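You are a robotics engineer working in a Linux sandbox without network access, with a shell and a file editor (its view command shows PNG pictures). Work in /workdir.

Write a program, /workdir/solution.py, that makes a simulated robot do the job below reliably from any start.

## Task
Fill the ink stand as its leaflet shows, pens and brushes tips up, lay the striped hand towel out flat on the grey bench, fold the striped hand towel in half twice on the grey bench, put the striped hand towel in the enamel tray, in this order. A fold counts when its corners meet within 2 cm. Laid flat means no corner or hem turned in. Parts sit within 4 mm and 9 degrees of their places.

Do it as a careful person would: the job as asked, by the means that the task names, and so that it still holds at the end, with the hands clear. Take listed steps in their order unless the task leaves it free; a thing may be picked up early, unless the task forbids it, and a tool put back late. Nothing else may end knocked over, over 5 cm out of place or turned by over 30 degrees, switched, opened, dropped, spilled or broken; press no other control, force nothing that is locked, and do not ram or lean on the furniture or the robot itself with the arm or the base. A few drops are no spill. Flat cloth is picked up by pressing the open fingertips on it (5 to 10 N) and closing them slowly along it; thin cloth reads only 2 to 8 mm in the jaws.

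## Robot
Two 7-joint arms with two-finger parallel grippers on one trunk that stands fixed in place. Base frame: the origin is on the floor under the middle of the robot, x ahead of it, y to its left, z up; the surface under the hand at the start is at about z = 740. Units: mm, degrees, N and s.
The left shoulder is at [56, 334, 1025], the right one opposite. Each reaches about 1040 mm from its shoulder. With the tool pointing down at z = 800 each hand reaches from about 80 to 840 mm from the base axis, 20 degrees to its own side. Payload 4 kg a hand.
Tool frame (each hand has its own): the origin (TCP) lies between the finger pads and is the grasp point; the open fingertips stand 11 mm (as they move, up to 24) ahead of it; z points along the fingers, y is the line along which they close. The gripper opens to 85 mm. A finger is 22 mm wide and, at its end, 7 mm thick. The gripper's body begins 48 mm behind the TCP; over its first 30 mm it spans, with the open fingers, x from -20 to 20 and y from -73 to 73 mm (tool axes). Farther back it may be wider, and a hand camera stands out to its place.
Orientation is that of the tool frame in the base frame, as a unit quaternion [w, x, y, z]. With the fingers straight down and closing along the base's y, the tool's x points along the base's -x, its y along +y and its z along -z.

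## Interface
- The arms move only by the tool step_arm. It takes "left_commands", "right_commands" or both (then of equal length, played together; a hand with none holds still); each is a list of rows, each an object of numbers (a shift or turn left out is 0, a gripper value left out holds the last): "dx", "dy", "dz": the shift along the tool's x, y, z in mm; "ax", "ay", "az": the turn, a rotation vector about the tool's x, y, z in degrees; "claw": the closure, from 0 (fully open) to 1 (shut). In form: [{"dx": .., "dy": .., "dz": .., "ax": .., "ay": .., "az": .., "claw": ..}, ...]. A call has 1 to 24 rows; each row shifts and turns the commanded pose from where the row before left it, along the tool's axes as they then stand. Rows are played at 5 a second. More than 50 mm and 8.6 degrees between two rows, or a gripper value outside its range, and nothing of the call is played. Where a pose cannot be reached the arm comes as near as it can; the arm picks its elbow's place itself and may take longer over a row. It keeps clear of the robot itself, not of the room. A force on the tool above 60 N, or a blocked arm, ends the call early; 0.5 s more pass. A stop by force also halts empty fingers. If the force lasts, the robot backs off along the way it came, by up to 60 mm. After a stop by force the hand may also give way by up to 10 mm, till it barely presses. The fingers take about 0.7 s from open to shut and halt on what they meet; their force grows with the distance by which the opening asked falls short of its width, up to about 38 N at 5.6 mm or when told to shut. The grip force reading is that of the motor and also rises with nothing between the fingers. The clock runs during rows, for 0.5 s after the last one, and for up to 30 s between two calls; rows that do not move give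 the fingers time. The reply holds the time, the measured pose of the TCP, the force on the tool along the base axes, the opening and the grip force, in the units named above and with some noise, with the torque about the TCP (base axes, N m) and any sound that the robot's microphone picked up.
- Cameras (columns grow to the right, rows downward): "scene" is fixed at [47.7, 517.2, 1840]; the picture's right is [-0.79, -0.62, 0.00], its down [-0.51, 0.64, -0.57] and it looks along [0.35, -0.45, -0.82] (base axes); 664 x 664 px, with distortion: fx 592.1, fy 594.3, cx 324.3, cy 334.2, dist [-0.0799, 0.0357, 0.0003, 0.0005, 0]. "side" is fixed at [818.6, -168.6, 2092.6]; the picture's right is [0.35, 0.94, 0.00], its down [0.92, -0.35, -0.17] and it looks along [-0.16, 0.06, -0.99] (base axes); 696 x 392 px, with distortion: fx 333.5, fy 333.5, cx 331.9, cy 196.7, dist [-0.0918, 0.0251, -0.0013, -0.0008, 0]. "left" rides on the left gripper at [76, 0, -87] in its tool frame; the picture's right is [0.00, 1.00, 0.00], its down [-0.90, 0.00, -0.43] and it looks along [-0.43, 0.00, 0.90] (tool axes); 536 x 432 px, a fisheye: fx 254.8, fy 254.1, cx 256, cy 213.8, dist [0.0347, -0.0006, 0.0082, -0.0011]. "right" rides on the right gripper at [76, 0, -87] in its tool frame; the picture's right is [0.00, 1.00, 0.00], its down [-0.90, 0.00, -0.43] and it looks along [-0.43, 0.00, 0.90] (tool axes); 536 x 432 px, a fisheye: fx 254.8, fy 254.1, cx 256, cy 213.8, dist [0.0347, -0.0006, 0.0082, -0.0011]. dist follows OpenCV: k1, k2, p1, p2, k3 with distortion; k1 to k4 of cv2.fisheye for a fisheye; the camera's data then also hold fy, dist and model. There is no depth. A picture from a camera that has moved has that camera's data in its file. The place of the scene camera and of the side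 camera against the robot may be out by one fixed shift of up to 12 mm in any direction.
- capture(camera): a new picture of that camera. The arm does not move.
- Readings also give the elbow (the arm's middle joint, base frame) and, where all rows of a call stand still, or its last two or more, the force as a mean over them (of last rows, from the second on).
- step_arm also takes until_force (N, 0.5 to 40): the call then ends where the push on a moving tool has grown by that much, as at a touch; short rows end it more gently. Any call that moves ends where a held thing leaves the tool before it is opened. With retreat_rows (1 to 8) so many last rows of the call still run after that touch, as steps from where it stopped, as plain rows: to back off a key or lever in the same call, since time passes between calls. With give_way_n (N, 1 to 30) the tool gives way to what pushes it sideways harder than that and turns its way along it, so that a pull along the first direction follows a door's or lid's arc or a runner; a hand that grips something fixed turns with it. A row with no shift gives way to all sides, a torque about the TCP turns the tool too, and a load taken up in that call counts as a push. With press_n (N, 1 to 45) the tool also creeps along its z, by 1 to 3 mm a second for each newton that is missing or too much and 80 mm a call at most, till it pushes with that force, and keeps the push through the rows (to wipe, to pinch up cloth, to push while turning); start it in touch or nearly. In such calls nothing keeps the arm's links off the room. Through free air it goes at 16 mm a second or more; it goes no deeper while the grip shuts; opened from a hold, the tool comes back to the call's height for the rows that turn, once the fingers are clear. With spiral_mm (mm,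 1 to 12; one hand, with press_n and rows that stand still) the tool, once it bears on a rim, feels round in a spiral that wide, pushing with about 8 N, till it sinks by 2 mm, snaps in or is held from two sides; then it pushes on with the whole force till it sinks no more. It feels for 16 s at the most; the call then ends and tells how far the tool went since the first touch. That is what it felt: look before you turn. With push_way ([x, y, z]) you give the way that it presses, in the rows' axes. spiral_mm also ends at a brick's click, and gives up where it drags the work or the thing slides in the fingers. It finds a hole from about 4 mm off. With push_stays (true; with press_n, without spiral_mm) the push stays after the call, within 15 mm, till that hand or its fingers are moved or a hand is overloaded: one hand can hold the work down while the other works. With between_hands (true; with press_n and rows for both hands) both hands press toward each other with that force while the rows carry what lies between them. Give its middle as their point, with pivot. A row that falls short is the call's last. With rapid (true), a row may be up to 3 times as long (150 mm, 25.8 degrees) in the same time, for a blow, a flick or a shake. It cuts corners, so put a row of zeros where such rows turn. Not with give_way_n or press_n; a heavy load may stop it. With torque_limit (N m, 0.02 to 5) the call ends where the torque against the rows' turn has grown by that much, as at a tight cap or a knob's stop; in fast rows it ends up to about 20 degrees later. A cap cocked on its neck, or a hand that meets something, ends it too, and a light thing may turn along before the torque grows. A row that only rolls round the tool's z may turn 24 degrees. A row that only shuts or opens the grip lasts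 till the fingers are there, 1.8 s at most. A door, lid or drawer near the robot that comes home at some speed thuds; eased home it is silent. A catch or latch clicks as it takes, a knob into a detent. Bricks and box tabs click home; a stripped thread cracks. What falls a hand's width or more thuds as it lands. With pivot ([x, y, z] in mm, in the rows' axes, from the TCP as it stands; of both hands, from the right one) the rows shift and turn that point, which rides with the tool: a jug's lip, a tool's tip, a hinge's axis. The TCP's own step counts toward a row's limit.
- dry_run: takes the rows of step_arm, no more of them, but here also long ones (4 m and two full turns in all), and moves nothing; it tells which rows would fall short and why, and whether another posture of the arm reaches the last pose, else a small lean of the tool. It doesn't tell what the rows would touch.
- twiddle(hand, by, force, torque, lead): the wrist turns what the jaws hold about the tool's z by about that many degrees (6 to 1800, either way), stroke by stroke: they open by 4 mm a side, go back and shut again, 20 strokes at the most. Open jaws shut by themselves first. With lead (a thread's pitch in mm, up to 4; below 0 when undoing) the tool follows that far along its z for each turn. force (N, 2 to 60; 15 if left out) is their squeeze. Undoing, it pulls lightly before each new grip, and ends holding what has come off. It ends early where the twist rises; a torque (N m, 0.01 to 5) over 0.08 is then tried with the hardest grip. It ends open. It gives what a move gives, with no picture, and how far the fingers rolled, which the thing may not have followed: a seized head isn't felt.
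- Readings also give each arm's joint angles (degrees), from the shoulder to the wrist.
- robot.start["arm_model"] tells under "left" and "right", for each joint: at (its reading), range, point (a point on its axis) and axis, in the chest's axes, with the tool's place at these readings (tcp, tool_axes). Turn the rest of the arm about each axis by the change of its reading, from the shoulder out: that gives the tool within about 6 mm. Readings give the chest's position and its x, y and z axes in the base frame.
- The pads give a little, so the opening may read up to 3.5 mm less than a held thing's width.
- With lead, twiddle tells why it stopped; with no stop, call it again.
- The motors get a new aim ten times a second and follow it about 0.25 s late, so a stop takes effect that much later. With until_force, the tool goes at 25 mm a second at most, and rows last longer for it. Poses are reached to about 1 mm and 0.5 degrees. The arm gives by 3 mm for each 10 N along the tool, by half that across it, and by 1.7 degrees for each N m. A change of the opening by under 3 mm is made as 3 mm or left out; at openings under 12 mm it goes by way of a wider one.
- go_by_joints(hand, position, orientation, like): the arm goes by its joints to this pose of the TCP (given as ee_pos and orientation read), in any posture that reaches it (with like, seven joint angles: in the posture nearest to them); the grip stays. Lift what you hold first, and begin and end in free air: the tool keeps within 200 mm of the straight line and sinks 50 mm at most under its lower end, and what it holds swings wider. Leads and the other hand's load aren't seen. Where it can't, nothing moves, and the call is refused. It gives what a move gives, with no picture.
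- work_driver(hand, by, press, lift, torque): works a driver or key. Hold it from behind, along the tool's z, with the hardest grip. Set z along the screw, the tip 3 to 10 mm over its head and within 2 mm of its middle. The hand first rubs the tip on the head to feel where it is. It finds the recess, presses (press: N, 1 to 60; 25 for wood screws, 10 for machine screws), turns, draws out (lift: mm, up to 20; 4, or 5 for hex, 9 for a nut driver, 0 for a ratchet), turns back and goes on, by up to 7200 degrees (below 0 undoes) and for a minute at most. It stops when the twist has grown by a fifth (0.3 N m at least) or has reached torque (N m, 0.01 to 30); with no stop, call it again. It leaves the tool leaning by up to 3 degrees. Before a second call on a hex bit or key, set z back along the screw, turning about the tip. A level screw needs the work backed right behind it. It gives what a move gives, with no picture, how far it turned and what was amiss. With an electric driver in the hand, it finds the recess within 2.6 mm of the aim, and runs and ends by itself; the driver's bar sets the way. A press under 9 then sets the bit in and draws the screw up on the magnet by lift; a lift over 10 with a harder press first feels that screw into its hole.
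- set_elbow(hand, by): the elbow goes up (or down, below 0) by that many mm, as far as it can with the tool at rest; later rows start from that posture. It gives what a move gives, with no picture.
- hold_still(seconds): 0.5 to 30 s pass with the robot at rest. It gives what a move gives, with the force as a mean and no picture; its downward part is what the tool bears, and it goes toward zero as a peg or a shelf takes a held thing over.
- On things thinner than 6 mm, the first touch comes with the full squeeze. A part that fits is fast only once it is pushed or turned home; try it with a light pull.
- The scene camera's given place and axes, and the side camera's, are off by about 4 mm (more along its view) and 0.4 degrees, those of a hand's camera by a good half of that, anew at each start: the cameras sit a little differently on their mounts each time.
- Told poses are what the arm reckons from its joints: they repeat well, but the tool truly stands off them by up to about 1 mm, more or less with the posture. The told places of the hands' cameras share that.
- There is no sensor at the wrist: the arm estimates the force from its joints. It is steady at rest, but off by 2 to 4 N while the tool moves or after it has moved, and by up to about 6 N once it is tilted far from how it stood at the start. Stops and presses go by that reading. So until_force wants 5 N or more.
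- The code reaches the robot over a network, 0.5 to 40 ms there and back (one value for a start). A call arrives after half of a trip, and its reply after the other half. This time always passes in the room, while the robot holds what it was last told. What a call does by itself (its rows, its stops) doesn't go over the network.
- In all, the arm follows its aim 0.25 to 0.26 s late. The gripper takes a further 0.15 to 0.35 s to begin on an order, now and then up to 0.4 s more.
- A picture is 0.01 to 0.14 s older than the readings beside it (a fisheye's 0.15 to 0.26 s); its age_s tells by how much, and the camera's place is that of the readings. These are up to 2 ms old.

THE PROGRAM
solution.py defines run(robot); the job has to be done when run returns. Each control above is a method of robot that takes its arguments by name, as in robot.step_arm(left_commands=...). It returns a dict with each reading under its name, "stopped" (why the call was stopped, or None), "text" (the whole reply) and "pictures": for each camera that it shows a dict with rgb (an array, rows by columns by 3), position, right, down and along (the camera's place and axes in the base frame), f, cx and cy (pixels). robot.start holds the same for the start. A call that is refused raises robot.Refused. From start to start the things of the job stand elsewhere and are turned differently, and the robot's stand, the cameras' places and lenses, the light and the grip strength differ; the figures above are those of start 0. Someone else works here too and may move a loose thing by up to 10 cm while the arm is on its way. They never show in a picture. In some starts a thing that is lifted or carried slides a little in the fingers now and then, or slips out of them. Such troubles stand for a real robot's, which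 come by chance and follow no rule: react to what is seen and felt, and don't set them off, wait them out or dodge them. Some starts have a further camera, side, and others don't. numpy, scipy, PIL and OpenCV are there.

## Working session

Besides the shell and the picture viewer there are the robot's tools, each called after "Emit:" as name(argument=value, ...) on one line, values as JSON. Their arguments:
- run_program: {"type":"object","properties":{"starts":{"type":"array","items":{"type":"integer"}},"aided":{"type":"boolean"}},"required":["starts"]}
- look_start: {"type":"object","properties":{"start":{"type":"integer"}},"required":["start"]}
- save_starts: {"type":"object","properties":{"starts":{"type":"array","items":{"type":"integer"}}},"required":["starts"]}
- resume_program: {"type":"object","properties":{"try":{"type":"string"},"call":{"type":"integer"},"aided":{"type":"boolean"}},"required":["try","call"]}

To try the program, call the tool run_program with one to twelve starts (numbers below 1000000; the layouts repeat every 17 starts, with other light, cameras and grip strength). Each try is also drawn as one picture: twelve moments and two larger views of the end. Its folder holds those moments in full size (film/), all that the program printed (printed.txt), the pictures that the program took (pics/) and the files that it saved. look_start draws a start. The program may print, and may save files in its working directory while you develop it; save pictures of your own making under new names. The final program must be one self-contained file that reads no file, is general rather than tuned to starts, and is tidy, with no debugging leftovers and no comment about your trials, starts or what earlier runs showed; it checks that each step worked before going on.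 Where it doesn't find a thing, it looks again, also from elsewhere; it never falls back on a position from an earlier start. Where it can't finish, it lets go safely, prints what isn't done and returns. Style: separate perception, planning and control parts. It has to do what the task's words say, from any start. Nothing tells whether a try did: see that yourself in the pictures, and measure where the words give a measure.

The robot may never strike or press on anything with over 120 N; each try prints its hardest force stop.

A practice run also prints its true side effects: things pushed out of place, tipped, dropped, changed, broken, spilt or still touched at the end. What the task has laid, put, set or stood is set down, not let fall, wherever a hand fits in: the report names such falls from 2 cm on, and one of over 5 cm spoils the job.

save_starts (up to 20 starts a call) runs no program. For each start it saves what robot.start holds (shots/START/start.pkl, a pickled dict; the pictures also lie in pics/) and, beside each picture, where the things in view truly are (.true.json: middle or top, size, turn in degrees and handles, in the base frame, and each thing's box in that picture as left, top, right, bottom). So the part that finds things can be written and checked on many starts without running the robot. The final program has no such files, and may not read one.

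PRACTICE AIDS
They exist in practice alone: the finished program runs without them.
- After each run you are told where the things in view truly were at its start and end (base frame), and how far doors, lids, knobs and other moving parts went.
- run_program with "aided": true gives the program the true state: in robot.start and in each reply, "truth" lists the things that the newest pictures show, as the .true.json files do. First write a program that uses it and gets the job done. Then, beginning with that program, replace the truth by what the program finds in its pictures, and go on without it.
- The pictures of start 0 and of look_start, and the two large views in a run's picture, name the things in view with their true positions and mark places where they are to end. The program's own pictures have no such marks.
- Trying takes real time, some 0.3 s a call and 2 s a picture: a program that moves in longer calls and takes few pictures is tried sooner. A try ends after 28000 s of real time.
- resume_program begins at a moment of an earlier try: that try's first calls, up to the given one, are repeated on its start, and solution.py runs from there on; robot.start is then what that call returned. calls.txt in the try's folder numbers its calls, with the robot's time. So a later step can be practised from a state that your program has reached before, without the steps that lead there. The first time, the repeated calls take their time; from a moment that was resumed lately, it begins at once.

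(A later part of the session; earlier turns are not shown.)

```bash
cd /workdir && cat src/e2_stand.py src/e4_job.py src/z_log.py src/y6.py
```

```text
class StandFiller:
    """The first step: every part into its seat, in the leaflet's order."""

    def __init__(self, worker):
        self.worker, self.hands = worker, worker.hands

    @property
    def scene(self):
        return self.worker.scene

    def run(self):
        for attempt in range(4):
            if self.scene.stand is None and attempt:
                self.worker.survey(aside=40.0 * (-1) ** attempt)
            elif towel_in_the_way(self.scene):
                self.move_towel_aside()
        if self.scene.stand is None:
            raise Unfinished("the ink stand was not found")
        self.calibrate()
        self.fill()

    def fill(self):
        """Seat what is not yet in its seat, till a look shows all parts there."""
        for _ in range(3):
            for part in PARTS:
                if part not in self.scene.seated:
                    self.seat(part)
            if self.check():
                return
        raise Unfinished("not in the ink stand: " + ", ".join(part.name for part in PARTS if part not in self.scene.seated))

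    def move_towel_aside(self):
        worker, hands, scene = self.worker, self.hands, self.scene
        relief, (place, along) = Relief(scene), towel_siding(scene)
        for handle in towel_handles(scene):
            facings = [heading(at(handle, 0.0) - shoulder("right")) + turned for turned in (0.0, 45.0, -45.0, 90.0, -90.0)]
            tools = [Pose(at(handle, BENCH_Z + 28.0), tool_axes(facing)) for facing in facings]
            solid = Relief(scene, towel=False)
            tool = max(tools, key=lambda tool: min(4.0, solid.clearance(tool, hand_points(45.0))))
            if not (reachable("right", tool) and worker.travel("right", tool.at_height(BENCH_Z + 115.0), relief, opening=40.0)):
                continue
            hands.move("right", tool.at_height(BENCH_Z + 45.0), until_force=8.0)
            if hands.pose("right").point[2] < BENCH_Z + 56.0 and worker.pinch({"right": tool}, 40.0):
                high = BENCH_Z + 430.0
                over = Pose(at(place - along * 15.0, high), tool_axes(heading(at(place, 0.0) - shoulder("right"))))
                if hands.move("right", tool.at_height(high), over, step=25.0) is None:
                    hands.move("right", over.at_height(BENCH_Z + 200.0), Pose(at(place + along * 35.0, BENCH_Z + 55.0), over.axes), step=25.0)
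                break
            hands.move("right", tool.at_height(BENCH_Z + 115.0), opening=40.0)
        hands.stay(["right"], 2, opening=55.0)
        worker.survey()

    def find_stand_in(self, view):
        """Fit the stand in one view, from where it was or else from where its colour shows."""
        rough = find_stand(Plan.around([view], self.scene.stand.point, 260.0, STAND_TOP, 2.0))
        fits = [fit_stand([view], start) for start in (self.scene.stand, rough) if start is not None]
        stand, _, agreeing = max(fits, key=lambda fit: fit[2])
        return stand if agreeing > 0.22 else None

    def look_at_stand(self, load=None):
        """Update the stand's frame from a close look; return that view, or None."""
        for higher in (0.0, 90.0, 40.0):
            stand = self.scene.stand
            view = self.worker.look_down("right", stand.point, 215.0 + higher, Relief(self.scene), facing=stand.yaw, load=load)
            found = self.find_stand_in(view) if view else None
            if found is not None:
                self.scene.stand = found
                if distance(found.point, stand.point) < 30.0:
                    return view
        return None

    def calibrate(self):
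        """Find how the right camera sits on its mount, from views of the empty stand."""
        worker = self.worker
        for _ in range(3):
            first = self.look_at_stand()
            stand, relief = self.scene.stand, Relief(self.scene)
            views = [first] + [worker.look_down("right", stand.place(shift), height, relief, facing=stand.yaw + turned)
                               for shift, height, turned in (((-10, 0, 0), 215.0, 90.0), ((-20, 0, 0), 300.0, 0.0), ((-15, -20, 0), 230.0, -75.0))]
            stand, error, agreeing = fit_stand([view for view in views if view is not None], stand, calibrate=True)
            note("calibrate", stand, error, agreeing)
            if agreeing > 0.3:
                self.scene.stand, worker.mount_error["right"] = stand, error
                return

    def examine(self, part, spot):
        """The frame of a part near `spot`, from two close looks; None if it does not show there."""
        worker, relief = self.worker, Relief(self.scene)
        for _ in range(3):
            hand = "right" if distance(spot, shoulder("right")) < 690.0 else "left"
            options = {"facing": 90.0, "tilts": (25.0, 10.0, 0.0)} if part.shape is PEN and hand == "right" else {}
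            first = worker.look_down(hand, spot, 225.0, relief, **options)
            if first is None:
                return None
            spots = loose_spots(part, [first], self.scene, spot - 140.0, spot + 140.0)
            seen = min(spots[:2], key=lambda other: distance(other, spot), default=spot)
            if distance(seen, spot) > 35.0:
                spot = seen
                continue
            beside = Pose(first.tool.point + first.tool.axes[:, 0] * 60.0, first.tool.axes)
            if not (reachable(hand, beside) and relief.clearance(beside, hand_points(85.0)) > 15.0):
                beside = first.tool.shifted(-first.tool.axes[:, 0] * 45.0 + UP * 25.0)
            self.hands.move(hand, beside)
            frame = fit_part(part, [first, worker.look(hand)], seen)
            note("examine", part, frame)
            if frame is not None:
                self.scene.spots[part] = [frame.place(UP * min(part.shape.height / 2, PEN_SHAFT / 2))[:2]]
                return frame
            if not spots:
                return None
        return None

    def locate(self, part):
        """Look for a part where it was; then survey again, from elsewhere, and under the towel."""
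        for attempt in range(4):
            if attempt == 2 and self.scene.towel is not None:
                self.move_towel_aside()
            elif attempt:
                self.worker.survey(aside=(0.0, 45.0, -45.0)[attempt - 1])
            for spot in list(self.scene.spots.get(part, []))[:3]:
                frame = self.examine(part, spot)
                if frame is not None:
                    return frame
        return None

    def seat(self, part):
        """Take a part to its seat. One that lies badly, or is out of the right hand's reach, is first set down anew."""
        for _ in range(9):
            frame = self.locate(part)
            if frame is None:
                return
            scene, middle = self.scene, frame.place(UP * part.shape.height / 2)
            if tilt_of(frame) < 8.0 and np.linalg.norm(frame.point - scene.seat_of(part).point) < 7.0:
                scene.seated.add(part)
                return
            relief, floor = Relief(scene, without=part), scene.floor_under(middle)
            if tilt_of(frame) < 45.0 and part.shape is not PEN:
                floors = {scene.floor_under(middle + at(way(angle) * 19.0, 0.0)) for angle in range(0, 360, 45)}
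                level = len(floors) == 1 and tilt_of(frame) < 5.0
                if level and abs(frame.point[2] - floor) < 9.0:
                    frame = frame.at_height(floor)
                choices = [(standing_grips("right", part), "seat" if level else "stand"), (standing_grips("left", part), "stand")]
            else:
                frame = on_its_side(frame)
                if part.shape is PEN and abs(tilt_of(frame) - 90.0) < 3.0:
                    frame = frame.at_height(min((BENCH_Z + 6.0, BOARD_TOP + 6.0, BOARD_TOP + 15.0, frame.point[2] + 0.0),
                                                key=lambda z: abs(z - frame.point[2]) or 4.0))
                choices = [(lying_grips("right", part, frame, floor, True), "seat" if part.shape is PEN else "stand")]
                if part.shape is not PEN:
                    choices.append((lying_grips("left", part, frame, floor, True), "stand"))
                choices += [(lying_grips(hand, part, frame, floor, False), "lay") for hand in ("right", "left")]
            solid = Relief(scene, without=part, towel=False)
            plans = ((best_grip(grips, frame, heights, least), then)
                     for heights, least in ((relief, -1.0), (solid, -1.0), (solid, -30.0)) for grips, then in choices)
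            grip, then = next((plan for plan in plans if plan[0] is not None), (None, None))
            note("plan", part, grip and grip.hand, then)
            if grip is None:
                return
            if not self.pick(grip, frame, relief):
                continue
            if then == "seat" and self.insert(grip):
                scene.seated.add(part)
                return
            self.set_down(grip, lying=then == "lay" or part.shape is PEN)

    def holds(self, grip):
        """Whether the part is between the fingers as it was gripped."""
        width = grip.part.shape.width
        return width - 3.5 < self.hands.opening(grip.hand) < width + 3.5

    def pick(self, grip, frame, relief):
        hands, hand, tool = self.hands, grip.hand, grip.tool_for(frame)
        above = tool.shifted(UP * (25.0 if grip.part.shape is PEN else 42.0))
        if not self.worker.travel(hand, above, relief, opening=grip.opening, then=[tool]):
            return False
        hands.move(hand, tool, until_force=9.0)
        if hands.pose(hand).point[2] < tool.point[2] + 6.0:
            grip.tool = Pose(frame.local(hands.aim[hand].point), grip.tool.axes)
            hands.stay([hand], 3, opening=0.0)
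            if self.holds(grip):
                hands.move(hand, tool.shifted(UP * 14.0), step=14.0)
                if self.holds(grip):
                    return True
        hands.stay([hand], 2, opening=grip.opening)
        hands.move(hand, above.shifted(UP * 20.0))
        return False

    def let_go(self, grip):
        """Open a little and leave the part without brushing it."""
        hands, hand = self.hands, grip.hand
        hands.stay([hand], 3, opening=grip.part.shape.width + 13.0)
        tool = hands.aim[hand]
        upright = tilt_of(grip.part_in(tool)) < 45.0
        back = -tool.axes[:, 2] * 48.0 if upright else UP * 45.0
        hands.move(hand, tool.shifted(back), step=16.0)

    def set_down(self, grip, lying):
        """Put the held part on a bare place of the bench, by touch, as it may have slid in the fingers."""
        hands, hand, part = self.hands, grip.hand, grip.part
        relief, tried = Relief(self.scene, without=part), []
        load = np.vstack([grip.load, grip.load - hands.aim[hand].axes.T @ UP * 15.0])
        for _ in range(4):
            self.scene.spots[part] = [hands.pose(hand).point[:2]]
            if hands.opening(hand) < 2.0:
                return
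            frame = resting_place(grip, relief, hands.aim[hand].point, BENCH_Z + part.shape.width / 2, lying, tried)
            if frame is None:
                break
            tool = grip.tool_for(frame)
            tried.append(frame.place(UP * min(part.shape.height, PEN_SHAFT) / 2)[:2])
            if self.worker.travel(hand, tool.shifted(UP * 38.0), relief, load, then=[tool]) and hands.opening(hand) > 2.0:
                self.scene.spots[part] = [tried[-1]]
                break
        hands.move(hand, hands.aim[hand].at_height(BENCH_Z + 5.0), until_force=6.0)
        self.let_go(grip)

    def insert(self, grip):
        """Lower the held part into its seat; tell whether it is in."""
        hands, hand, part = self.hands, grip.hand, grip.part
        for _ in range(3):
            if not self.holds(grip) or self.look_at_stand(grip.load) is None or not self.holds(grip):
                return False
            relief = Relief(self.scene, without=part)
            frame = seating_frame(grip, self.scene, relief, hands.opening(hand))
            if frame is None:
                return False
            seated = grip.tool_for(frame)
            beside = self.scene.stand.axes[:, 1] * (17.0 if part.shape is PEN else 0.0)
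            over = seated.shifted(beside + UP * (STAND_TOP - SEAT_Z + 12.0))
            if not (self.worker.travel(hand, over, relief, grip.load, then=[seated]) and self.holds(grip)):
                return False
            sunk = self.lower_pen(grip, frame) if part.shape is PEN else self.lower_bottle(grip, seated)
            if sunk:
                self.let_go(grip)
                note("seated", part)
                return True
            hands.move(hand, hands.aim[hand].shifted(UP * 30.0), step=15.0)
            hands.forget_press([hand])
        return False

    def press_down(self, hand, force, **options):
        self.hands.stay([hand], 3, press_n=force, push_way=(self.hands.aim[hand].axes.T @ -UP).tolist(), **options)

    def lower_bottle(self, grip, seated):
        """One that lands on the rim is eased in by a spiral. One that has slid in the fingers is home higher up."""
        hands, hand = self.hands, grip.hand
        hands.move(hand, seated.shifted(-UP * 5.0), until_force=6.0)
        landed = hands.pose(hand).point[2]
        note("touch", grip.part, landed - seated.point[2])
        if self.holds(grip) and landed > seated.point[2] + 7.0:
            self.press_down(hand, 9.0, spiral_mm=5.0)
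            note("spiral", grip.part, hands.pose(hand).point[2] - seated.point[2])
        return hands.pose(hand).point[2] < max(seated.point[2] + 13.0, landed - 13.0)

    def lower_pen(self, grip, frame):
        """Stand the pen beside its hole, so that one picture shows both on one level, then shift it by what that shows."""
        hands, hand, part = self.hands, grip.hand, grip.part
        if hands.move(hand, hands.aim[hand].shifted(-UP * 20.0), until_force=6.0) is None:
            return False
        note("touch", part, STAND_TOP - grip.part_in(hands.pose(hand)).point[2])
        view = self.worker.look(hand)
        foot, hole = find_foot(view, part, grip.part_in(view.tool).point), find_hole(view, frame.point)
        note("sight", part, foot is not None and foot - grip.part_in(view.tool).point, hole is not None and hole - frame.point, float(find_hole.score))
        if foot is None or hole is None:
            return False
        on_rim = Pose(view.tool.point + hole - foot, hands.aim[hand].axes)
        hands.move(hand, hands.aim[hand].shifted(UP * 7.0), on_rim.shifted(UP * 7.0), on_rim.shifted(UP * 4.0), step=9.0)
        note("touch", part, "over")
        hands.move(hand, on_rim.shifted(-UP * 25.0), until_force=6.0)
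        note("touch", part, on_rim.point[2] - hands.pose(hand).point[2])
        if self.holds(grip) and 1.5 < on_rim.point[2] - hands.pose(hand).point[2] < 16.0:
            self.press_down(hand, 11.0)
            note("spiral", part, on_rim.point[2] - hands.pose(hand).point[2])
        return on_rim.point[2] - hands.pose(hand).point[2] > 13.0

    def check(self):
        """Look at the filled stand from its front; whatever does not show in its seat is no longer counted in."""
        scene = self.scene
        self.look_at_stand()
        view = self.worker.look_down("right", scene.stand.place([-75.0, 0.0, 0.0]), 330.0, Relief(scene), facing=scene.stand.yaw, tilts=(20.0, 10.0, 0.0))
        for part in list(scene.seated):
            if view is not None and not shows_seated(view, scene, part):
                note("not seated", part)
                scene.seated.discard(part)
                scene.spots[part] = [scene.seat_of(part).point[:2]]
        return len(scene.seated) == len(PARTS)




def put_towel_away(worker):
    """Lay the towel out, fold it and put it in the tray. After a fold that went wrong it is laid out anew."""
    work = TowelWork(worker)
    for _ in range(5):
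        if Folder(work).run(Spreader(work).run()):
            return
        note("again")
        work.give_up_holds()
    raise Unfinished("the towel does not lie folded in the tray")


def run(robot):
    worker = Worker(robot)
    filler = StandFiller(worker)
    steps = [("fill the ink stand", filler.run),
             ("lay out the towel, fold it twice and put it in the tray", lambda: put_towel_away(worker)),
             ("see that the ink stand is still filled", filler.fill)]
    try:
        worker.survey()
        while steps:
            steps[0][1]()
            del steps[0]
    except (Unfinished, robot.Refused) as trouble:
        print(f"Stopped, {trouble}. Not done: " + "; ".join(name for name, _ in steps) + ".")
    worker.stand_back()
import sys as _sys, os as _os, re as _re, pickle as _pickle, time as _time
np.set_printoptions(precision=1, suppress=True, linewidth=220)
_logf = open('log.txt', 'w', buffering=1)
_print = print
def log(*a): _print(*a, file=_logf)
try: RUN, START = [int(a) for a in _re.findall(r'\d+', _os.path.basename(_os.getcwd()))[:2]]
except Exception: RUN = START = 0
LIMIT = 700
class Spy:
    def __init__(s, robot):
        if 'arm_model' not in robot.start: robot.start.update({k: v for k, v in _pickle.load(open('/workdir/shots/%d/start.pkl' % (START % 17), 'rb')).items() if k in ('arm_model',)})
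        s.r = robot; s.start = robot.start; s.Refused = robot.Refused; s.n = 0; s.T = {}; s.last = robot.start; s.note(robot.start); s.t0 = _time.time()
    def note(s, o):
        for t in o.get('truth') or []: s.T[t['name']] = t
    def step_arm(s, **k):
        if s.last['t'] - s.start['t'] > LIMIT: raise TimeoutError('limit')
        o = s.r.step_arm(**k); s.n += 1; s.note(o); s.last = o
        opt = {a: (np.round(np.asarray(b, float), 2).tolist()) for a, b in k.items() if not a.endswith('_commands')}
        for h in HANDS:
            if h + '_commands' in k:
                ex = [l[:110] for l in o['text'].split('\n') if ('out of reach' in l or 'first touch' in l or 'sound' in l or 'short' in l or 'clear of' in l)]
                el = o[h + '_elbow']; s.wall = s.T['grey bench']['top'][1] - 590 if 'grey bench' in s.T else -9999
                if el[2] < 1000 or el[1] < s.wall + 130: ex.append('ELBOW %s' % el)
                log('  #%d t%.0f %s' % (s.n, o['t'], h[0].upper()), len(k[h + '_commands']), np.array(o[h + '_ee_pos']), 'w%.1f g%.0f' % (o[h + '_gripper_width'], o[h + '_grasp_force']), 'F', np.array(o[h + '_wrist_force']), opt or '', (o['stopped'] or '')[8:90], *ex)
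        return o
    def capture(s, camera):
        o = s.r.capture(camera=camera); s.n += 1; s.note(o)
        rec = {k: v for k, v in s.last.items() if k.endswith(('_pos', '_orientation', '_width', 'angles'))}
        rec['truth'] = o.get('truth'); rec['tag'] = _sys._getframe(3).f_code.co_name + '<' + _sys._getframe(4).f_code.co_name; W = getattr(s, 'worker', None)
        if W and camera in HANDS: rec['mount'] = W.mount_error[camera]; rec['bench'] = W.bench_tone[camera]
        _pickle.dump(rec, open('cap%03d.pkl' % s.n, 'wb'))
        log('  #%d cap' % s.n, camera, rec['tag'], 'wall %.0f' % (_time.time() - s.t0))
        return o
    def __getattr__(s, n):
        f = getattr(s.r, n)
        def g(**k):
            try: o = f(**k)
            except s.Refused as e: log('* REFUSED', n, str(e)[:300]); raise
            s.n += 1; s.note(o); s.last = {**s.last, **o}
            if n != 'hold_still': log('  #%d t%.0f' % (s.n, o.get('t', 0)), n, k.get('hand'), np.array(k.get('like', [])), np.array(o.get('%s_joint angles' % k.get('hand'), [])), o.get('stopped'))
            return o
        return g

def note(what, *a):
    T = SPY.T; out = []; part = None
    if sys_caller() in ('TowelWork', 'Spreader', 'Folder'): return towel_note(what, *a)
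    for x in a:
        if isinstance(x, Part): part = x; out.append(x.colour)
        elif isinstance(x, Pose):
            t = T.get(part.name if part else 'ink stand')
            c = x.place(UP * part.shape.height / 2) if part else x.point - UP * 13
            out.append('%s yaw %.1f tilt %.0f' % (c, x.yaw, tilt_of(x)))
            if t: out.append('ERR %s %.1f' % (c - t['centre'], wrap(x.yaw - t['yaw'], 90)))
        elif isinstance(x, np.ndarray): out.append(np.array2string(x, precision=2))
        elif isinstance(x, float): out.append('%.2f' % x)
        else: out.append(x)
    if what == 'examine': out.append('c%.2f' % getattr(fit_part, 'miss', 0))
    if part and what in ('touch', 'spiral', 'seated', 'not seated', 'sight') and part.name in T and 'ink stand' in T:
        t, st = T[part.name], T['ink stand']; F = level_frame(st['centre'], SEAT_Z + part.shape.height / 2, st['yaw'] + 90)
        out.append('TRUE off %s yaw %d tilt %d stand %s %s' % (F.local(t['centre']) - at(part.seat, 0), t['yaw'] - st['yaw'], t['tilt'], st['centre'][:2], st['yaw']))
    log('*', what, *out)

def sys_caller(): return type(_sys._getframe(2).f_locals.get('self')).__name__
def towel_note(what, *a):
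    t = SPY.T.get('striped hand towel', {}); c = np.array(t.get('own_corners', np.zeros((4, 3))), float); out = []
    for x in a:
        if isinstance(x, Cloth):
            out.append('area %.2f' % (x.area / TOWEL_LENGTH / TOWEL_WIDTH)); cl = x
        elif isinstance(x, list) and x and isinstance(x[0], Corner):
            for k in x[:5]:
                d = np.linalg.norm(c[:, :2] - k.point, axis=1); i = d.argmin()
                if k.score > 0.4: out.append('%s%.2f h%.0f f%.0f %s' % ('S' if k.striped else 'C', k.score, k.height, k.free, 'c%d:%.0f' % (i, d[i]) if d[i] < 25 else 'FALSE'))
        elif isinstance(x, Pose): out.append('%s %.1f' % (x.point[:2], x.yaw))
        elif isinstance(x, float): out.append('%.1f' % x)
        else: out.append(x)
    if what in ('inspect', 'fold seen', 'trail'):
        im = draw_cloth(cl, a[2] if what == 'inspect' else [], c); cv2.imwrite('i%03d.jpg' % SPY.n, im[..., ::-1])
    if what.startswith('fold'): out.append('meet %s' % np.array([np.linalg.norm(c[i] - c[j]) for i, j in ((0, 3), (1, 2), (0, 1), (2, 3), (0, 2), (1, 3))]).astype(int))
    if what in ('released', 'slid') or what.startswith('fold'): out.append('x %s' % (c[:, 0] - SPY.worker.scene.front).astype(int))
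    if what == 'took':
        for h in a[0]:
            d = np.linalg.norm(c - tip_of(SPY.worker.hands.pose(h)), axis=1); out.append('%s->c%d:%.0f' % (h[0], d.argmin(), d.min()))
    log('*', '#%d t%.0f' % (SPY.n, SPY.last['t']), what, *out, '| open', t.get('lies_open'), 'top %.0f' % (t.get('top_z', 0) - 740), 'z', (c[:, 2] - 740).astype(int))
def draw_cloth(C, corners, truth):
    t = C.plan.tones; g = t[..., 0] - (t[..., 1] + t[..., 2]) / 3
    im = np.ascontiguousarray(np.uint8(np.clip(np.exp(np.stack([g + t[..., 1], g, g + t[..., 2]], -1)) * 125, 0, 255))); P = C.plan; q = lambda p: tuple(int(round(a)) for a in P.cells(p))
    for p in C.outline()[::3]: im[q(p)[1], q(p)[0]] = (255, 255, 0)
    corners = [c for c in corners if c.score > 0.4]
    for c in corners:
        col = (255, 0, 0) if c.striped else (0, 200, 0)
        cv2.line(im, q(c.point), q(c.point + c.long * 40), col, 1); cv2.line(im, q(c.point), q(c.point + c.short * 20), col, 1)
    for i, p in enumerate(truth): cv2.circle(im, q(C.view.on_level(C.view.project(np.array(p)), P.z)), 5, [(255, 0, 0), (0, 160, 0), (255, 0, 255), (0, 0, 0)][i], 2)
    im = np.ascontiguousarray(im[::-1, ::-1]); H, W = im.shape[:2]
    for c in corners: u, v = q(c.point); cv2.putText(im, '%d h%d' % (c.score * 100, c.height), (W - u + 5, H - v - 5), 0, 0.55, (255, 255, 0), 1)
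    im = np.ascontiguousarray(im[40:-40, 60:-60]); cv2.putText(im, '%d #%d' % (START, SPY.n), (5, 20), 0, 0.7, (255, 255, 255), 2)
    return im
LIMIT=1000
def run(robot):
    global SPY
    SPY=robot=Spy(robot); W=robot.worker=Worker(robot); filler=StandFiller(W); W.survey()
    for name,step in (('STAND',filler.run),('TOWEL',lambda:put_towel_away(W)),('CHECK',filler.fill),('PARK',W.stand_back)):
        try: step(); log('*',name,'DONE t%.0f'%SPY.last['t'])
        except Unfinished as e: log('*',name,'UNFINISHED',e)
        except TimeoutError: log('* LIMIT'); break
        except Exception:
            import traceback; log('* CRASH', traceback.format_exc())
```

```bash
cd /workdir && grep -v "cap " runs/046_start17/log.txt | cut -c1-210 | sed -n '60,175p'
```

```text
  #80 t135 R 2 [350.2  75.1 877.3] w85.1 g0 F [ 0.6 -1.2 -1.1]  
* examine white [355.2  92.2 766. ] yaw 0.0 tilt 0 ERR [ 1.2 -0.8  0. ] -6.0 c0.70
* plan white right seat
  #83 t137 R 2 [354.7  91.9 829. ] w60.0 g0 F [ 0.1 -0.1  0.4]  
  #84 t139 R 1 [354.8  91.4 787.1] w60.0 g0 F [2.3 0.6 0.5] {'until_force': 9.0} 
  #85 t141 R 3 [354.7  91.5 787.4] w37.6 g34 F [2.1 0.6 0.6]  
  #86 t141 R 1 [355.   91.9 801.3] w37.6 g34 F [ 1.4  1.2 -1.1]  
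  #87 t144 R 11 [532.1 -96.5 868.3] w37.6 g35 F [0.6 0.  0.2]  
  #90 t147 R 5 [ 595.1 -172.9  825.5] w37.6 g35 F [ 1.9  0.1 -0.8]  
  #91 t148 R 1 [ 594.6 -171.9  812.3] w37.6 g35 F [ 1.8 -0.1 -1.3] {'until_force': 6.0} in row 1 (right hand): the force on the tool changed by as much as was asked; the 
* touch white 19.30 TRUE off [ 2.7 -1.3 19. ] yaw 126 tilt 0 stand [607.0, -90.0] -87.0
  #92 t167 R 3 [ 589.2 -169.3  793.4] w37.6 g35 F [-0.6 -6.3  9.4] {'press_n': 9.0, 'push_way': [-0.0, 0.01, 1.0], 'spiral_mm': 5.0}  the right tool went since the first touch: [-5.6, 2.7, 0.0]
* spiral white 0.40 TRUE off [-1.8  0.6  0. ] yaw 127 tilt 0 stand [607.0, -90.0] -88.0
  #93 t169 R 3 [ 589.2 -169.5  793.5] w51.1 g0 F [ 2.8 -1.7 -0.2]  
  #94 t170 R 3 [ 588.1 -166.   837.3] w51.7 g0 F [ 0.8  0.1 -2.8]  
* seated white TRUE off [-1.8  0.6  0. ] yaw 127 tilt 0 stand [607.0, -90.0] -88.0
  #95 t172 R 9 [ 418.9 -385.5 1076.2] w51.1 g0 F [ 2.6  2.  -0.6]  
  #96 t174 L 7 [325.7 295.6 877.3] w85.1 g0 F [ 2.6 -0.4 -1.1]  
  #99 t177 L 2 [385.2 286.2 877. ] w85.1 g0 F [ 4.4 -1.9  0.1]  
* examine green [404.3 262.6 766.1] yaw 0.0 tilt 90 ERR [ 4.3 -1.4  2.1] 0.0 c0.83
* plan green right seat
  #102 t181 L 7 [ 379.7  489.3 1079.4] w85.1 g0 F [ 2.5 -0.1  0.3]  
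* strain right 7.60 -5.59 [ 42.92  46.8   -6.22  93.84  90.17 -27.99 -55.94]
  #103 t185 go_by_joints right [  6.5  27.9 -15.6  93.   47.   26.  -18.4] [  7.9  27.6 -13.5  93.3  45.6  25.1 -17.4] None
  #104 t188 go_by_joints right [ 42.9  46.8  -6.2  93.8  90.2 -28.  -55.9] [ 42.2  46.9  -7.5  93.9  90.6 -27.2 -55.9] None
  #105 t189 R 2 [405.5 275.8 799.3] w28.3 g0 F [ 2.1  0.1 -1. ]  
  #106 t190 R 1 [405.3 275.  774.7] w28.3 g0 F [2.8 0.3 0.2] {'until_force': 9.0} 
  #107 t192 R 3 [405.2 275.  774.6] w12.7 g35 F [2.3 0.3 0.2]  
  #108 t193 R 1 [404.7 275.1 788. ] w12.7 g35 F [ 2.9  0.9 -1.7]  
* strain right 11.36 -8.25 [  9.92  40.59 -28.8   81.68  20.6   62.98 -38.96]
  #109 t194 R 3 [404.9 275.  896.2] w12.7 g35 F [ 3.2  0.7 -0.5]  
* REFUSED go_by_joints it found no way there; nothing moved
* REFUSED go_by_joints it found no way there; nothing moved
  #110 t198 R 17 [532.5 -95.7 868.6] w12.7 g34 F [ 1.6  1.7 -0.2]  
  #111 t199 R 1 [532.4 -95.8 868.4] w12.7 g35 F [ 1.6  1.5 -0.5]  
* strain right 38.36 None None
  #114 t202 R 13 [564.7 -67.4 885.9] w12.7 g34 F [ 1.2  0.8 -0.3]   right hand out of reach, approached as far as the arm can: row 5 (row 5: joint 7 at its end (1 is at the shoul
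* strain right 29.77 -7.01 [  8.15  18.8  -12.96 127.96 103.55 -43.51 -46.39]
  #115 t203 R 2 [563.4 -68.  904.8] w12.7 g35 F [ 1.4 -0.1 -0.3]   right hand out of reach, approached as far as the arm can: row 1 (row 1: joint 6, 7 at its end (1 is at the sh
  #116 t207 go_by_joints right [  30.7   47.8   46.2  100.2   97.1  -80.4 -110.8] [  29.2   46.7   43.2  100.1   98.6  -78.1 -111.6] None
  #117 t212 go_by_joints right [  8.2  18.8 -13.  128.  103.6 -43.5 -46.4] [  8.6  19.  -12.4 127.7 103.9 -44.  -46.7] None
  #118 t213 R 4 [348.8   4.6 793.8] w12.7 g35 F [ 2.9  0.8 -0.1]  
  #119 t215 R 2 [348.5   4.5 764.5] w12.7 g35 F [ 3.1 -0.3  1.6] {'until_force': 6.0} in row 2 (right hand): the force on the tool changed by as much as was asked; the 
  #120 t217 R 3 [349.    5.2 764.3] w25.6 g0 F [2.6 0.1 0.1]  
  #121 t218 R 3 [349.1   4.8 809.6] w25.6 g0 F [ 2.7 -0.1 -2. ]  
  #122 t220 R 4 [348.6 -17.6 854.2] w85.1 g0 F [ 1.9  1.7 -0.1]  
  #125 t222 R 2 [349.   36.5 879.3] w85.1 g0 F [ 1.4  0.  -1.1]  
* examine green [340.9  -6.8 744.4] yaw 0.0 tilt 90 ERR [ 0.9 -1.8 -1.6] -1.0 c0.81
* plan green right seat
  #128 t225 R 4 [340.9   6.3 790.2] w27.6 g0 F [ 3.6  0.2 -0.4]  
  #129 t227 R 1 [341.3   6.4 765.2] w27.6 g0 F [3.7 0.4 0.5] {'until_force': 9.0} 
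  #130 t228 R 3 [341.3   6.4 765.1] w12.7 g34 F [3.8 0.5 0.6]  
  #131 t229 R 1 [341.2   6.5 779.1] w12.7 g34 F [ 3.7  0.9 -1.8]  
* strain right 13.84 -8.25 [ 10.17  40.   -29.01  80.65  20.2   64.51 -40.57]
  #132 t230 R 3 [340.6   5.8 906.1] w12.7 g35 F [ 3.4 -0.4 -2.5]  
  #133 t234 go_by_joints right [ 12.   33.7 -17.9 106.4  55.5  10.5 -33.9] [ 12.7  33.5 -16.8 106.5  53.3   9.9 -31.7] None
  #134 t238 go_by_joints right [ 10.2  40.  -29.   80.7  20.2  64.5 -40.6] [ 11.4  39.6 -26.6  80.4  18.2  64.4 -39.1] None
  #135 t239 R 1 [531.3 -93.2 867.4] w12.7 g35 F [ 0.9  0.3 -0.3]  
  #138 t243 R 15 [645.5  -5.  840.1] w12.7 g35 F [ 0.8 -0.1 -0.5]  
  #139 t245 R 1 [644.8  -5.  830.3] w12.7 g34 F [0.5 0.4 1.2] {'until_force': 6.0} in row 1 (right hand): the force on the tool changed by as much as was asked; the 
* touch green -2.30 TRUE off [ 1.5 16.  20. ] yaw -61 tilt 0 stand [607.0, -90.0] -88.0
* sight green [-0.51 -0.61 -2.3 ] [-0.25  0.   20.  ] 1.19 TRUE off [ 1.5 16.  20. ] yaw -61 tilt 0 stand [607.0, -90.0] -88.0
  #142 t247 R 4 [645.8 -21.6 834.3] w12.7 g34 F [2.5 1.2 0.5]  
* touch green over TRUE off [ 1.9 -1.1 24. ] yaw -61 tilt 0 stand [607.0, -90.0] -88.0
  #143 t249 R 1 [645.9 -21.8 815. ] w12.7 g34 F [ 2.1  0.1 -1.2] {'until_force': 6.0} in row 1 (right hand): the force on the tool changed by as much as was asked; the 
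* touch green 15.30 TRUE off [ 1.9 -2.1  5. ] yaw -61 tilt 2 stand [607.0, -90.0] -88.0
  #144 t250 R 3 [646.2 -21.5 810.3] w12.7 g35 F [ 0.4 -0.9  5.2] {'press_n': 11.0, 'push_way': [0.64, 0.01, 0.77]} 
* spiral green 20.00 TRUE off [ 1.9 -1.1  0. ] yaw -61 tilt 2 stand [607.0, -90.0] -88.0
  #145 t252 R 3 [646.1 -21.4 810.3] w24.3 g0 F [ 2.1 -0.3  1. ]  
  #146 t253 R 3 [661.9 -48.1 842.5] w24.3 g0 F [ 2.7  0.3 -0.6]  
* seated green TRUE off [-0.  0.  0.] yaw -60 tilt 0 stand [607.0, -90.0] -88.0
  #147 t259 R 23 [317.  255.6 849.6] w85.1 g0 F [ 3.1 -0.6 -0.9]  
  #150 t262 R 2 [317.5 310.8 871.2] w85.1 g0 F [ 1.2  0.2 -1. ]  
* examine orange [314.2 262.9 762.7] yaw 0.0 tilt 90 ERR [ 0.2 -1.1 -1.3] 0.0 c0.66
* plan orange right seat
* strain right 5.34 -2.62 [ 39.92  54.4  -23.23 105.63  37.68 -21.25   2.56]
  #153 t267 go_by_joints right [ 39.9  54.4 -23.2 105.6  37.7 -21.2   2.6] [ 39.5  54.4 -24.  105.7  36.1 -20.8   4.5] None
  #154 t268 R 1 [314.1 276.3 798.8] w28.3 g0 F [3.7 0.3 0.6]  
  #155 t270 R 1 [314.2 276.3 773.3] w28.3 g0 F [ 2.3  0.5 -0.3] {'until_force': 9.0} 
  #156 t271 R 3 [314.1 276.3 773.5] w12.7 g35 F [ 2.4  0.8 -0.2]  
  #157 t272 R 1 [313.6 276.  787.8] w12.7 g35 F [ 2.2  0.5 -3. ]  
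* strain right 7.33 -8.25 [ 10.27  40.66 -28.75  81.41  20.56  63.15 -40.88]
  #158 t274 R 3 [314.  277.1 895.2] w12.7 g34 F [ 2.7  0.4 -1.5]  
  #159 t278 go_by_joints right [ 10.3  40.7 -28.7  81.4  20.6  63.2 -40.9] [ 11.7  39.9 -26.2  81.9  18.8  62.3 -39.7] None
  #160 t280 R 1 [533.2 -93.5 868.2] w12.7 g35 F [ 1.3 -1.4  0.4]  
  #163 t284 R 15 [642.3 -52.1 839.4] w12.7 g34 F [2.1 0.6 0.5]  
  #164 t286 R 1 [642.8 -52.5 829.6] w12.7 g35 F [1.9 1.  1.3] {'until_force': 6.0} in row 1 (right hand): the force on the tool changed by as much as was asked; the 
* touch orange -1.64 TRUE off [ 0.8 14.5 20. ] yaw 241 tilt 1 stand [607.0, -90.0] -89.0
* sight orange [ 0.58 -1.41 -1.64] [ 0.25  0.25 20.  ] 1.19 TRUE off [ 0.8 14.5 20. ] yaw 241 tilt 1 stand [607.0, -90.0] -89.0
  #167 t288 R 4 [641.9 -66.7 833.5] w12.7 g35 F [ 2.6 -0.4 -0.3]  
* touch orange over TRUE off [ 0.5  0.5 24. ] yaw 241 tilt 1 stand [607.0, -90.0] -89.0
  #168 t290 R 1 [641.8 -66.9 809.8] w12.7 g35 F [3.1 0.3 2.4] {'until_force': 6.0} in row 1 (right hand): the force on the tool changed by as much as was asked; the 
* touch orange 19.80 TRUE off [ 1.1 -0.1  0. ] yaw 240 tilt 1 stand [607.0, -90.0] -88.0
  #169 t292 R 3 [641.8 -67.  809.8] w25.6 g0 F [3.1 0.3 2.1]  
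  #170 t293 R 3 [657.6 -93.2 845.5] w25.6 g0 F [ 1.9  0.9 -1.9]  
* seated orange TRUE off [ 0.1 -0.   0. ] yaw 240 tilt 0 stand [607.0, -90.0] -88.0
  #171 t296 R 13 [ 419.5 -388.5 1080.2] w25.6 g0 F [ 2.4  2.1 -0.2]  
  #172 t299 L 7 [369.9 296.1 877.5] w85.1 g0 F [ 2.3 -2.4 -1.3]  
  #175 t302 L 2 [428.5 288.3 876.7] w85.1 g0 F [ 2.1 -0.3 -0.6]  
* examine purple [446.9 262.8 765.8] yaw 0.0 tilt 90 ERR [ 3.9 -1.2  1.8] 0.0 c0.85
* plan purple right seat
  #178 t305 L 7 [ 379.6  488.7 1079.6] w85.1 g0 F [ 2.3 -2.2 -0.7]  
* strain right 6.62 -4.00 [ 39.95  49.42  -6.04  87.22 -80.15  30.45 115.78]
  #179 t308 go_by_joints right [ -0.2  29.9 -21.7  89.1 -36.9  55.7  66.5] [  0.2  29.7 -21.2  89.2 -36.9  55.7  66.5] None
  #180 t311 go_by_joints right [ 39.9  49.4  -6.   87.2 -80.2  30.5 115.8] [ 38.7  49.6  -8.2  87.3 -78.9  29.1 115.4] None
  #181 t312 R 2 [446.9 275.  798.9] w28.3 g0 F [ 3.   0.3 -0.5]  
  #182 t314 R 1 [447.4 275.5 774.4] w28.3 g0 F [ 2.9  0.1 -0.6] {'until_force': 9.0} 
  #183 t315 R 3 [447.4 275.6 774.9] w12.7 g35 F [2.9 0.1 0.2]  
  #184 t317 R 1 [446.9 275.6 789.3] w12.7 g34 F [ 2.4 -0.5 -2.3]  
* strain right 2.08 -7.00 [ 22.66  37.53  -6.57  82.08   4.59  60.65 -28.48]
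  #185 t319 R 3 [448.  275.8 895.1] w12.7 g35 F [ 2.2 -0.7 -0.5]  
  #186 t327 go_by_joints right [ 22.7  37.5  -6.6  82.1   4.6  60.7 -28.5] [ 23.3  37.5  -5.5  82.1   3.8  60.6 -27.6] None
  #187 t327 R 1 [531.9 -91.9 868.1] w12.7 g35 F [1.2 0.7 0.2]  
  #190 t333 R 16 [ 643.9 -105.9  841.1] w12.7 g35 F [ 2.8 -0.1 -1.5]  
  #191 t334 R 1 [ 643.8 -105.8  830.5] w12.7 g35 F [ 2.5 -0.6  0.8] {'until_force': 6.0} in row 1 (right hand): the force on the tool changed by as much as was asked; the 
* touch purple -2.51 TRUE off [-3.1 22.1 19. ] yaw 240 tilt 12 stand [607.0, -90.0] -88.0
```

```bash
cd /workdir && nproc && free -g | head -2 && for s in 17 19 24 26; do echo == $s; awk '/ t[0-9]+ /{match($0,/ t[0-9]+ /); t=substr($0,RSTART+2,RLENGTH-3)} /wall [0-9]+/{print t":"$NF}' runs/046_start$s/log.txt | awk 'NR%8==1' | tr '\n' ' '; echo; done; sed -n '105,116p' runs/046_start17/calls.txt | cut -c1-300; grep -c REFUSED runs/046_start*/log.txt
```

```text
2
               total        used        free      shared  buff/cache   available
Mem:               3           0           3           0           0           3
== 17
11:17 41:73 133:224 239:412 327:561 404:687 500:875 589:1128 649:1277 684:1363 711:1427 817:1914 
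== 19
14:21 105:364 144:438 211:543 281:658 361:792 441:1000 495:1140 587:1693 764:2714 936:3435 
== 24
11:18 78:218 149:319 220:440 298:558 397:710 468:827 544:1301 654:1737 922:3034 
== 26
11:19 44:70 123:203 185:292 284:462 349:557 422:753 526:1254 646:1657 785:2059 950:2939 
105 189.0 s step_arm
106 190.5 s step_arm
107 192.2 s step_arm
108 192.9 s step_arm
109 194.1 s step_arm
110 198.3 s step_arm
111 199.0 s step_arm
112 200.0 s hold_still
113 200.0 s capture
114 202.3 s step_arm
115 203.3 s step_arm
116 207.3 s go_by_joints
runs/046_start17/log.txt:22
runs/046_start19/log.txt:0
runs/046_start20/log.txt:46
runs/046_start21/log.txt:34
runs/046_start24/log.txt:4
runs/046_start25/log.txt:48
runs/046_start26/log.txt:2
runs/046_start27/log.txt:32
runs/046_start28/log.txt:34
runs/046_start29/log.txt:23
runs/046_start30/log.txt:18
runs/046_start33/log.txt:18
```

```bash
cd /workdir && grep -v "cap " runs/046_start17/log.txt | cut -c1-200 | sed -n '175,260p'
```

```text
* touch purple -2.51 TRUE off [-3.1 22.1 19. ] yaw 240 tilt 12 stand [607.0, -90.0] -88.0
* sight purple [ 2.73 -4.48 -2.41] [-0.5   0.25 20.  ] 1.27 TRUE off [-3.1 22.1 19. ] yaw 240 tilt 12 stand [607.0, -90.0] -88.0
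  #194 t337 R 4 [ 640.4 -117.8  834.8] w12.7 g35 F [ 2.7 -0.1  0.7]  
* touch purple over TRUE off [-6.4 11.2 24. ] yaw 240 tilt 12 stand [607.0, -90.0] -88.0
  #195 t338 R 1 [ 639.9 -116.4  823.6] w12.7 g35 F [2.6 1.6 0.3] {'until_force': 6.0} in row 1 (right hand): the force on the tool changed by as much as was asked; the 
* touch purple 6.80 TRUE off [-7.2 12.6 12. ] yaw 241 tilt 11 stand [607.0, -90.0] -89.0
  #196 t339 R 3 [ 640.5 -116.5  822.8] w12.7 g35 F [-0.8  0.2 10.1] {'press_n': 11.0, 'push_way': [0.65, -0.0, 0.76]} 
* spiral purple 7.60 TRUE off [-6.2 12.6 12. ] yaw 241 tilt 11 stand [607.0, -90.0] -89.0
  #197 t340 R 2 [ 640.5 -117.8  848.4] w12.7 g34 F [ 2.   1.1 -1.5]  
  #198 t344 R 14 [532.  -92.  866.6] w12.7 g34 F [ 2.4 -0.7 -0.6]  
  #201 t348 R 15 [ 650.6 -105.7  839.3] w12.7 g34 F [2.1 0.2 0.8]  
  #202 t350 R 1 [ 650.5 -105.9  830.8] w12.7 g35 F [1.2 0.2 2.9] {'until_force': 6.0} in row 1 (right hand): the force on the tool changed by as much as was asked; the 
* touch purple -2.77 TRUE off [-3.  23.1 19. ] yaw 241 tilt 12 stand [613.0, -92.0] -86.0
* sight purple [ 2.43 -4.09 -2.77] [-0.5   0.25 20.  ] 1.30 TRUE off [-3.  23.1 19. ] yaw 241 tilt 12 stand [613.0, -92.0] -86.0
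  #205 t352 R 4 [ 648.2 -119.   834.4] w12.7 g35 F [1.3 0.4 0.7]  
* touch purple over TRUE off [-6.9 10.4 23. ] yaw 241 tilt 12 stand [613.0, -92.0] -86.0
  #206 t353 R 1 [ 647.6 -118.6  828.6] w12.7 g35 F [1.7 0.2 1.9] {'until_force': 6.0} in row 1 (right hand): the force on the tool changed by as much as was asked; the 
* touch purple 2.20 TRUE off [-6.9 10.4 18. ] yaw 241 tilt 12 stand [613.0, -92.0] -86.0
  #207 t354 R 3 [ 647.7 -116.6  824.5] w12.7 g35 F [-0.2  1.2  4.7] {'press_n': 11.0, 'push_way': [0.64, 0.0, 0.77]} 
* spiral purple 6.30 TRUE off [-6.8 12.4 13. ] yaw 241 tilt 12 stand [613.0, -92.0] -86.0
  #208 t355 R 2 [ 647.8 -118.4  852.1] w12.7 g35 F [ 3.  -0.2 -1.1]  
  #209 t358 R 14 [538.9 -98.1 868.1] w12.7 g35 F [1.2 0.8 0.5]  
  #212 t363 R 15 [ 650.8 -107.   839.7] w12.7 g34 F [ 2.3 -0.7 -0.4]  
  #213 t364 R 1 [ 650.7 -106.8  830.5] w12.7 g35 F [ 2.2 -0.8  0.7] {'until_force': 6.0} in row 1 (right hand): the force on the tool changed by as much as was asked; the 
* touch purple -2.48 TRUE off [-3.1 22.1 19. ] yaw 240 tilt 12 stand [613.0, -92.0] -86.0
* sight purple [ 3.35 -4.68 -2.48] [-0.25  0.25 20.  ] 1.28 TRUE off [-3.1 22.1 19. ] yaw 240 tilt 12 stand [613.0, -92.0] -86.0
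  #216 t367 R 4 [ 647.9 -118.5  834.1] w12.7 g35 F [2.5 1.2 0.4]  
* touch purple over TRUE off [-6.8 11.4 23. ] yaw 240 tilt 12 stand [613.0, -92.0] -86.0
  #217 t368 R 1 [ 647.7 -117.3  823.7] w12.7 g35 F [ 1.9  1.8 -0.3] {'until_force': 6.0} in row 1 (right hand): the force on the tool changed by as much as was asked; the 
* touch purple 6.80 TRUE off [-6.8 12.4 13. ] yaw 241 tilt 11 stand [613.0, -92.0] -86.0
  #218 t369 R 3 [ 648.2 -117.5  822.9] w12.7 g35 F [-1.6  0.9  9.9] {'press_n': 11.0, 'push_way': [0.65, -0.0, 0.76]} 
* spiral purple 7.60 TRUE off [-5.8 12.3 12. ] yaw 241 tilt 11 stand [613.0, -93.0] -86.0
  #219 t371 R 2 [ 647.5 -118.2  844.8] w12.7 g35 F [ 3.5 -1.   0.2]  
* strain right 3.38 -7.95 [-26.28  63.23 -21.21  59.71 -30.31  75.22 116.25]
  #220 t373 R 1 [ 648.3 -119.   866.9] w12.7 g35 F [ 2.7 -0.7 -0.9]  
  #221 t383 go_by_joints right [-26.3  63.2 -21.2  59.7 -30.3  75.2 116.2] [-27.   63.7 -22.9  59.5 -29.   75.  115.6] None
  #222 t384 R 2 [ 668.2 -283.7  793.7] w12.7 g35 F [3.3 0.6 0.2]  
  #223 t386 R 2 [ 667.9 -283.8  764.6] w12.7 g35 F [2.6 1.3 2.2] {'until_force': 6.0} in row 2 (right hand): the force on the tool changed by as much as was asked; the 
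  #224 t388 R 3 [ 667.8 -283.8  764.6] w25.6 g0 F [2.7 1.2 1.2]  
  #225 t389 R 3 [ 667.8 -284.1  809.4] w25.6 g0 F [ 3.2 -0.3 -1.5]  
  #226 t390 R 4 [ 667.8 -305.6  853.7] w84.7 g0 F [ 2.5  0.4 -1.7]  
  #229 t392 R 2 [ 667.4 -251.7  879.2] w85.1 g0 F [ 2.3 -0.9 -2. ]  
* examine purple [ 668.2 -295.5  744.8] yaw 0.0 tilt 90 ERR [ 1.2 -1.5 -1.2] 0.0 c0.77
* plan purple right seat
  #232 t395 R 4 [ 668.6 -282.4  790.4] w27.9 g0 F [ 2.6 -1.5  0. ]  
  #233 t397 R 1 [ 668.1 -282.   764.9] w27.9 g0 F [2.6 0.5 1.5] {'until_force': 9.0} 
  #234 t398 R 3 [ 668.1 -282.   764.9] w12.7 g35 F [2.8 0.6 1.7]  
  #235 t399 R 1 [ 668.4 -282.3  779. ] w12.7 g35 F [ 3.2 -0.7 -2.3]  
  #236 t404 R 20 [538.  -99.4 867.6] w11.2 g35 F [ 1.6 -0.2  0.7]  
  #239 t409 R 17 [ 652.8 -118.5  840.4] w11.2 g34 F [2.  1.2 0.2]  
  #240 t410 R 1 [ 652.5 -118.2  829.2] w11.2 g35 F [ 2.4 -0.4  2.1] {'until_force': 6.0} in row 1 (right hand): the force on the tool changed by as much as was asked; the 
* touch purple -1.20 TRUE off [ 0.2 14.8 20. ] yaw 241 tilt 1 stand [619.0, -94.0] -84.0
* sight purple [ 0.18 -0.73 -1.2 ] [-0.25  0.25 20.  ] 1.31 TRUE off [ 0.2 14.8 20. ] yaw 241 tilt 1 stand [619.0, -94.0] -84.0
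  #243 t412 R 4 [ 654.  -134.7  833. ] w11.2 g35 F [ 1.5  1.6 -0.2]  
* touch purple over TRUE off [ 0.5 -1.3 24. ] yaw 241 tilt 1 stand [619.0, -94.0] -84.0
  #244 t414 R 1 [ 653.7 -133.7  809.3] w11.2 g34 F [1.4 1.7 2.4] {'until_force': 6.0} in row 1 (right hand): the force on the tool changed by as much as was asked; the 
* touch purple 19.90 TRUE off [-0.5 -1.2  0. ] yaw 241 tilt 1 stand [619.0, -94.0] -84.0
  #245 t416 R 3 [ 653.7 -133.7  809.2] w25.3 g0 F [0.9 0.9 1.5]  
  #246 t417 R 3 [ 657.3 -165.4  846. ] w25.3 g0 F [ 3.7 -0.2 -2. ]  
* seated purple TRUE off [-0.4 -0.2  0. ] yaw 241 tilt 0 stand [619.0, -94.0] -84.0
  #247 t422 R 24 [370.7 236.8 917.6] w84.7 g0 F [ 1.9  0.6 -0.1]  
  #248 t423 R 3 [357.5 253.9 852.7] w84.7 g0 F [ 2.9  0.3 -1.4]  
  #251 t426 R 2 [357.  308.1 876.2] w84.7 g0 F [ 1.3 -0.2 -1.2]  
* examine yellow [357.5 262.9 763.5] yaw 0.0 tilt 90 ERR [ 0.5 -1.1 -0.5] 0.0 c0.73
* plan yellow right seat
* strain right 7.44 -6.77 [ 47.66  52.91  -5.09 100.82  62.13 -29.69 -27.92]
  #254 t429 go_by_joints right [52.  50.5 -5.5 85.7 24.8  5.4  5.3] [52.1 50.5 -5.4 85.5 22.7  5.7  7.4] None
  #255 t432 go_by_joints right [ 47.7  52.9  -5.1 100.8  62.1 -29.7 -27.9] [ 45.9  53.1  -7.9 100.9  61.1 -27.9 -25.8] None
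  #256 t433 R 1 [357.5 275.3 798.8] w27.9 g0 F [ 3.3  0.8 -0.3]  
  #257 t435 R 1 [356.9 275.5 773.9] w27.9 g0 F [4.2 0.4 1.6] {'until_force': 9.0} 
  #258 t437 R 3 [357.  275.5 774. ] w12.7 g35 F [4.7 0.5 1.8]  
  #259 t437 R 1 [357.4 275.8 787.9] w12.7 g35 F [ 3.5  1.8 -0.5]  
* strain right 10.78 -8.25 [  9.04  37.07 -29.67  72.02  17.96  75.41 -31.96]
  #260 t439 R 5 [357.2 274.8 975.8] w12.7 g35 F [ 2.9  0.3 -0.9]  
* REFUSED go_by_joints it found no way there; nothing moved
* REFUSED go_by_joints it found no way there; nothing moved
  #261 t443 R 16 [ 547.3 -103.   867.6] w12.7 g35 F [ 0.1  1.6 -0.8]  
  #262 t444 R 1 [ 546.8 -102.8  867.3] w12.7 g35 F [ 0.   1.5 -1. ]  
* strain right 38.74 -4.94 [ -19.71   32.63  -32.22   71.01  -20.18   61.21 -112.06]
  #265 t447 R 6 [ 546.2 -102.7 1096.1] w12.7 g35 F [ 0.4 -1.2 -0.7]  
* REFUSED go_by_joints it found no way there; nothing moved
* REFUSED go_by_joints it found no way there; nothing moved
  #266 t448 R 20 [ 564.6 -113.8 1065.8] w12.7 g35 F [0.6 1.4 0.6]   right hand out of reach, approached as far as the arm can: row 5 (row 5: joint 6, 7 at its end (1 is at the sh
* strain right 19.35 -4.58 [-20.72  55.08  -4.93  68.4  136.06 -79.34 -55.16]
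  #267 t452 go_by_joints right [  16.4   57.4   52.    66.8  120.3  -98.4 -115.1] [  16.1   57.2   51.2   66.9  120.8  -97.9 -115.3] None
  #268 t456 go_by_joints right [-20.7  55.1  -4.9  68.4 136.1 -79.3 -55.2] [-19.6  54.8  -2.4  68.7 134.2 -80.1 -54. ] None
```

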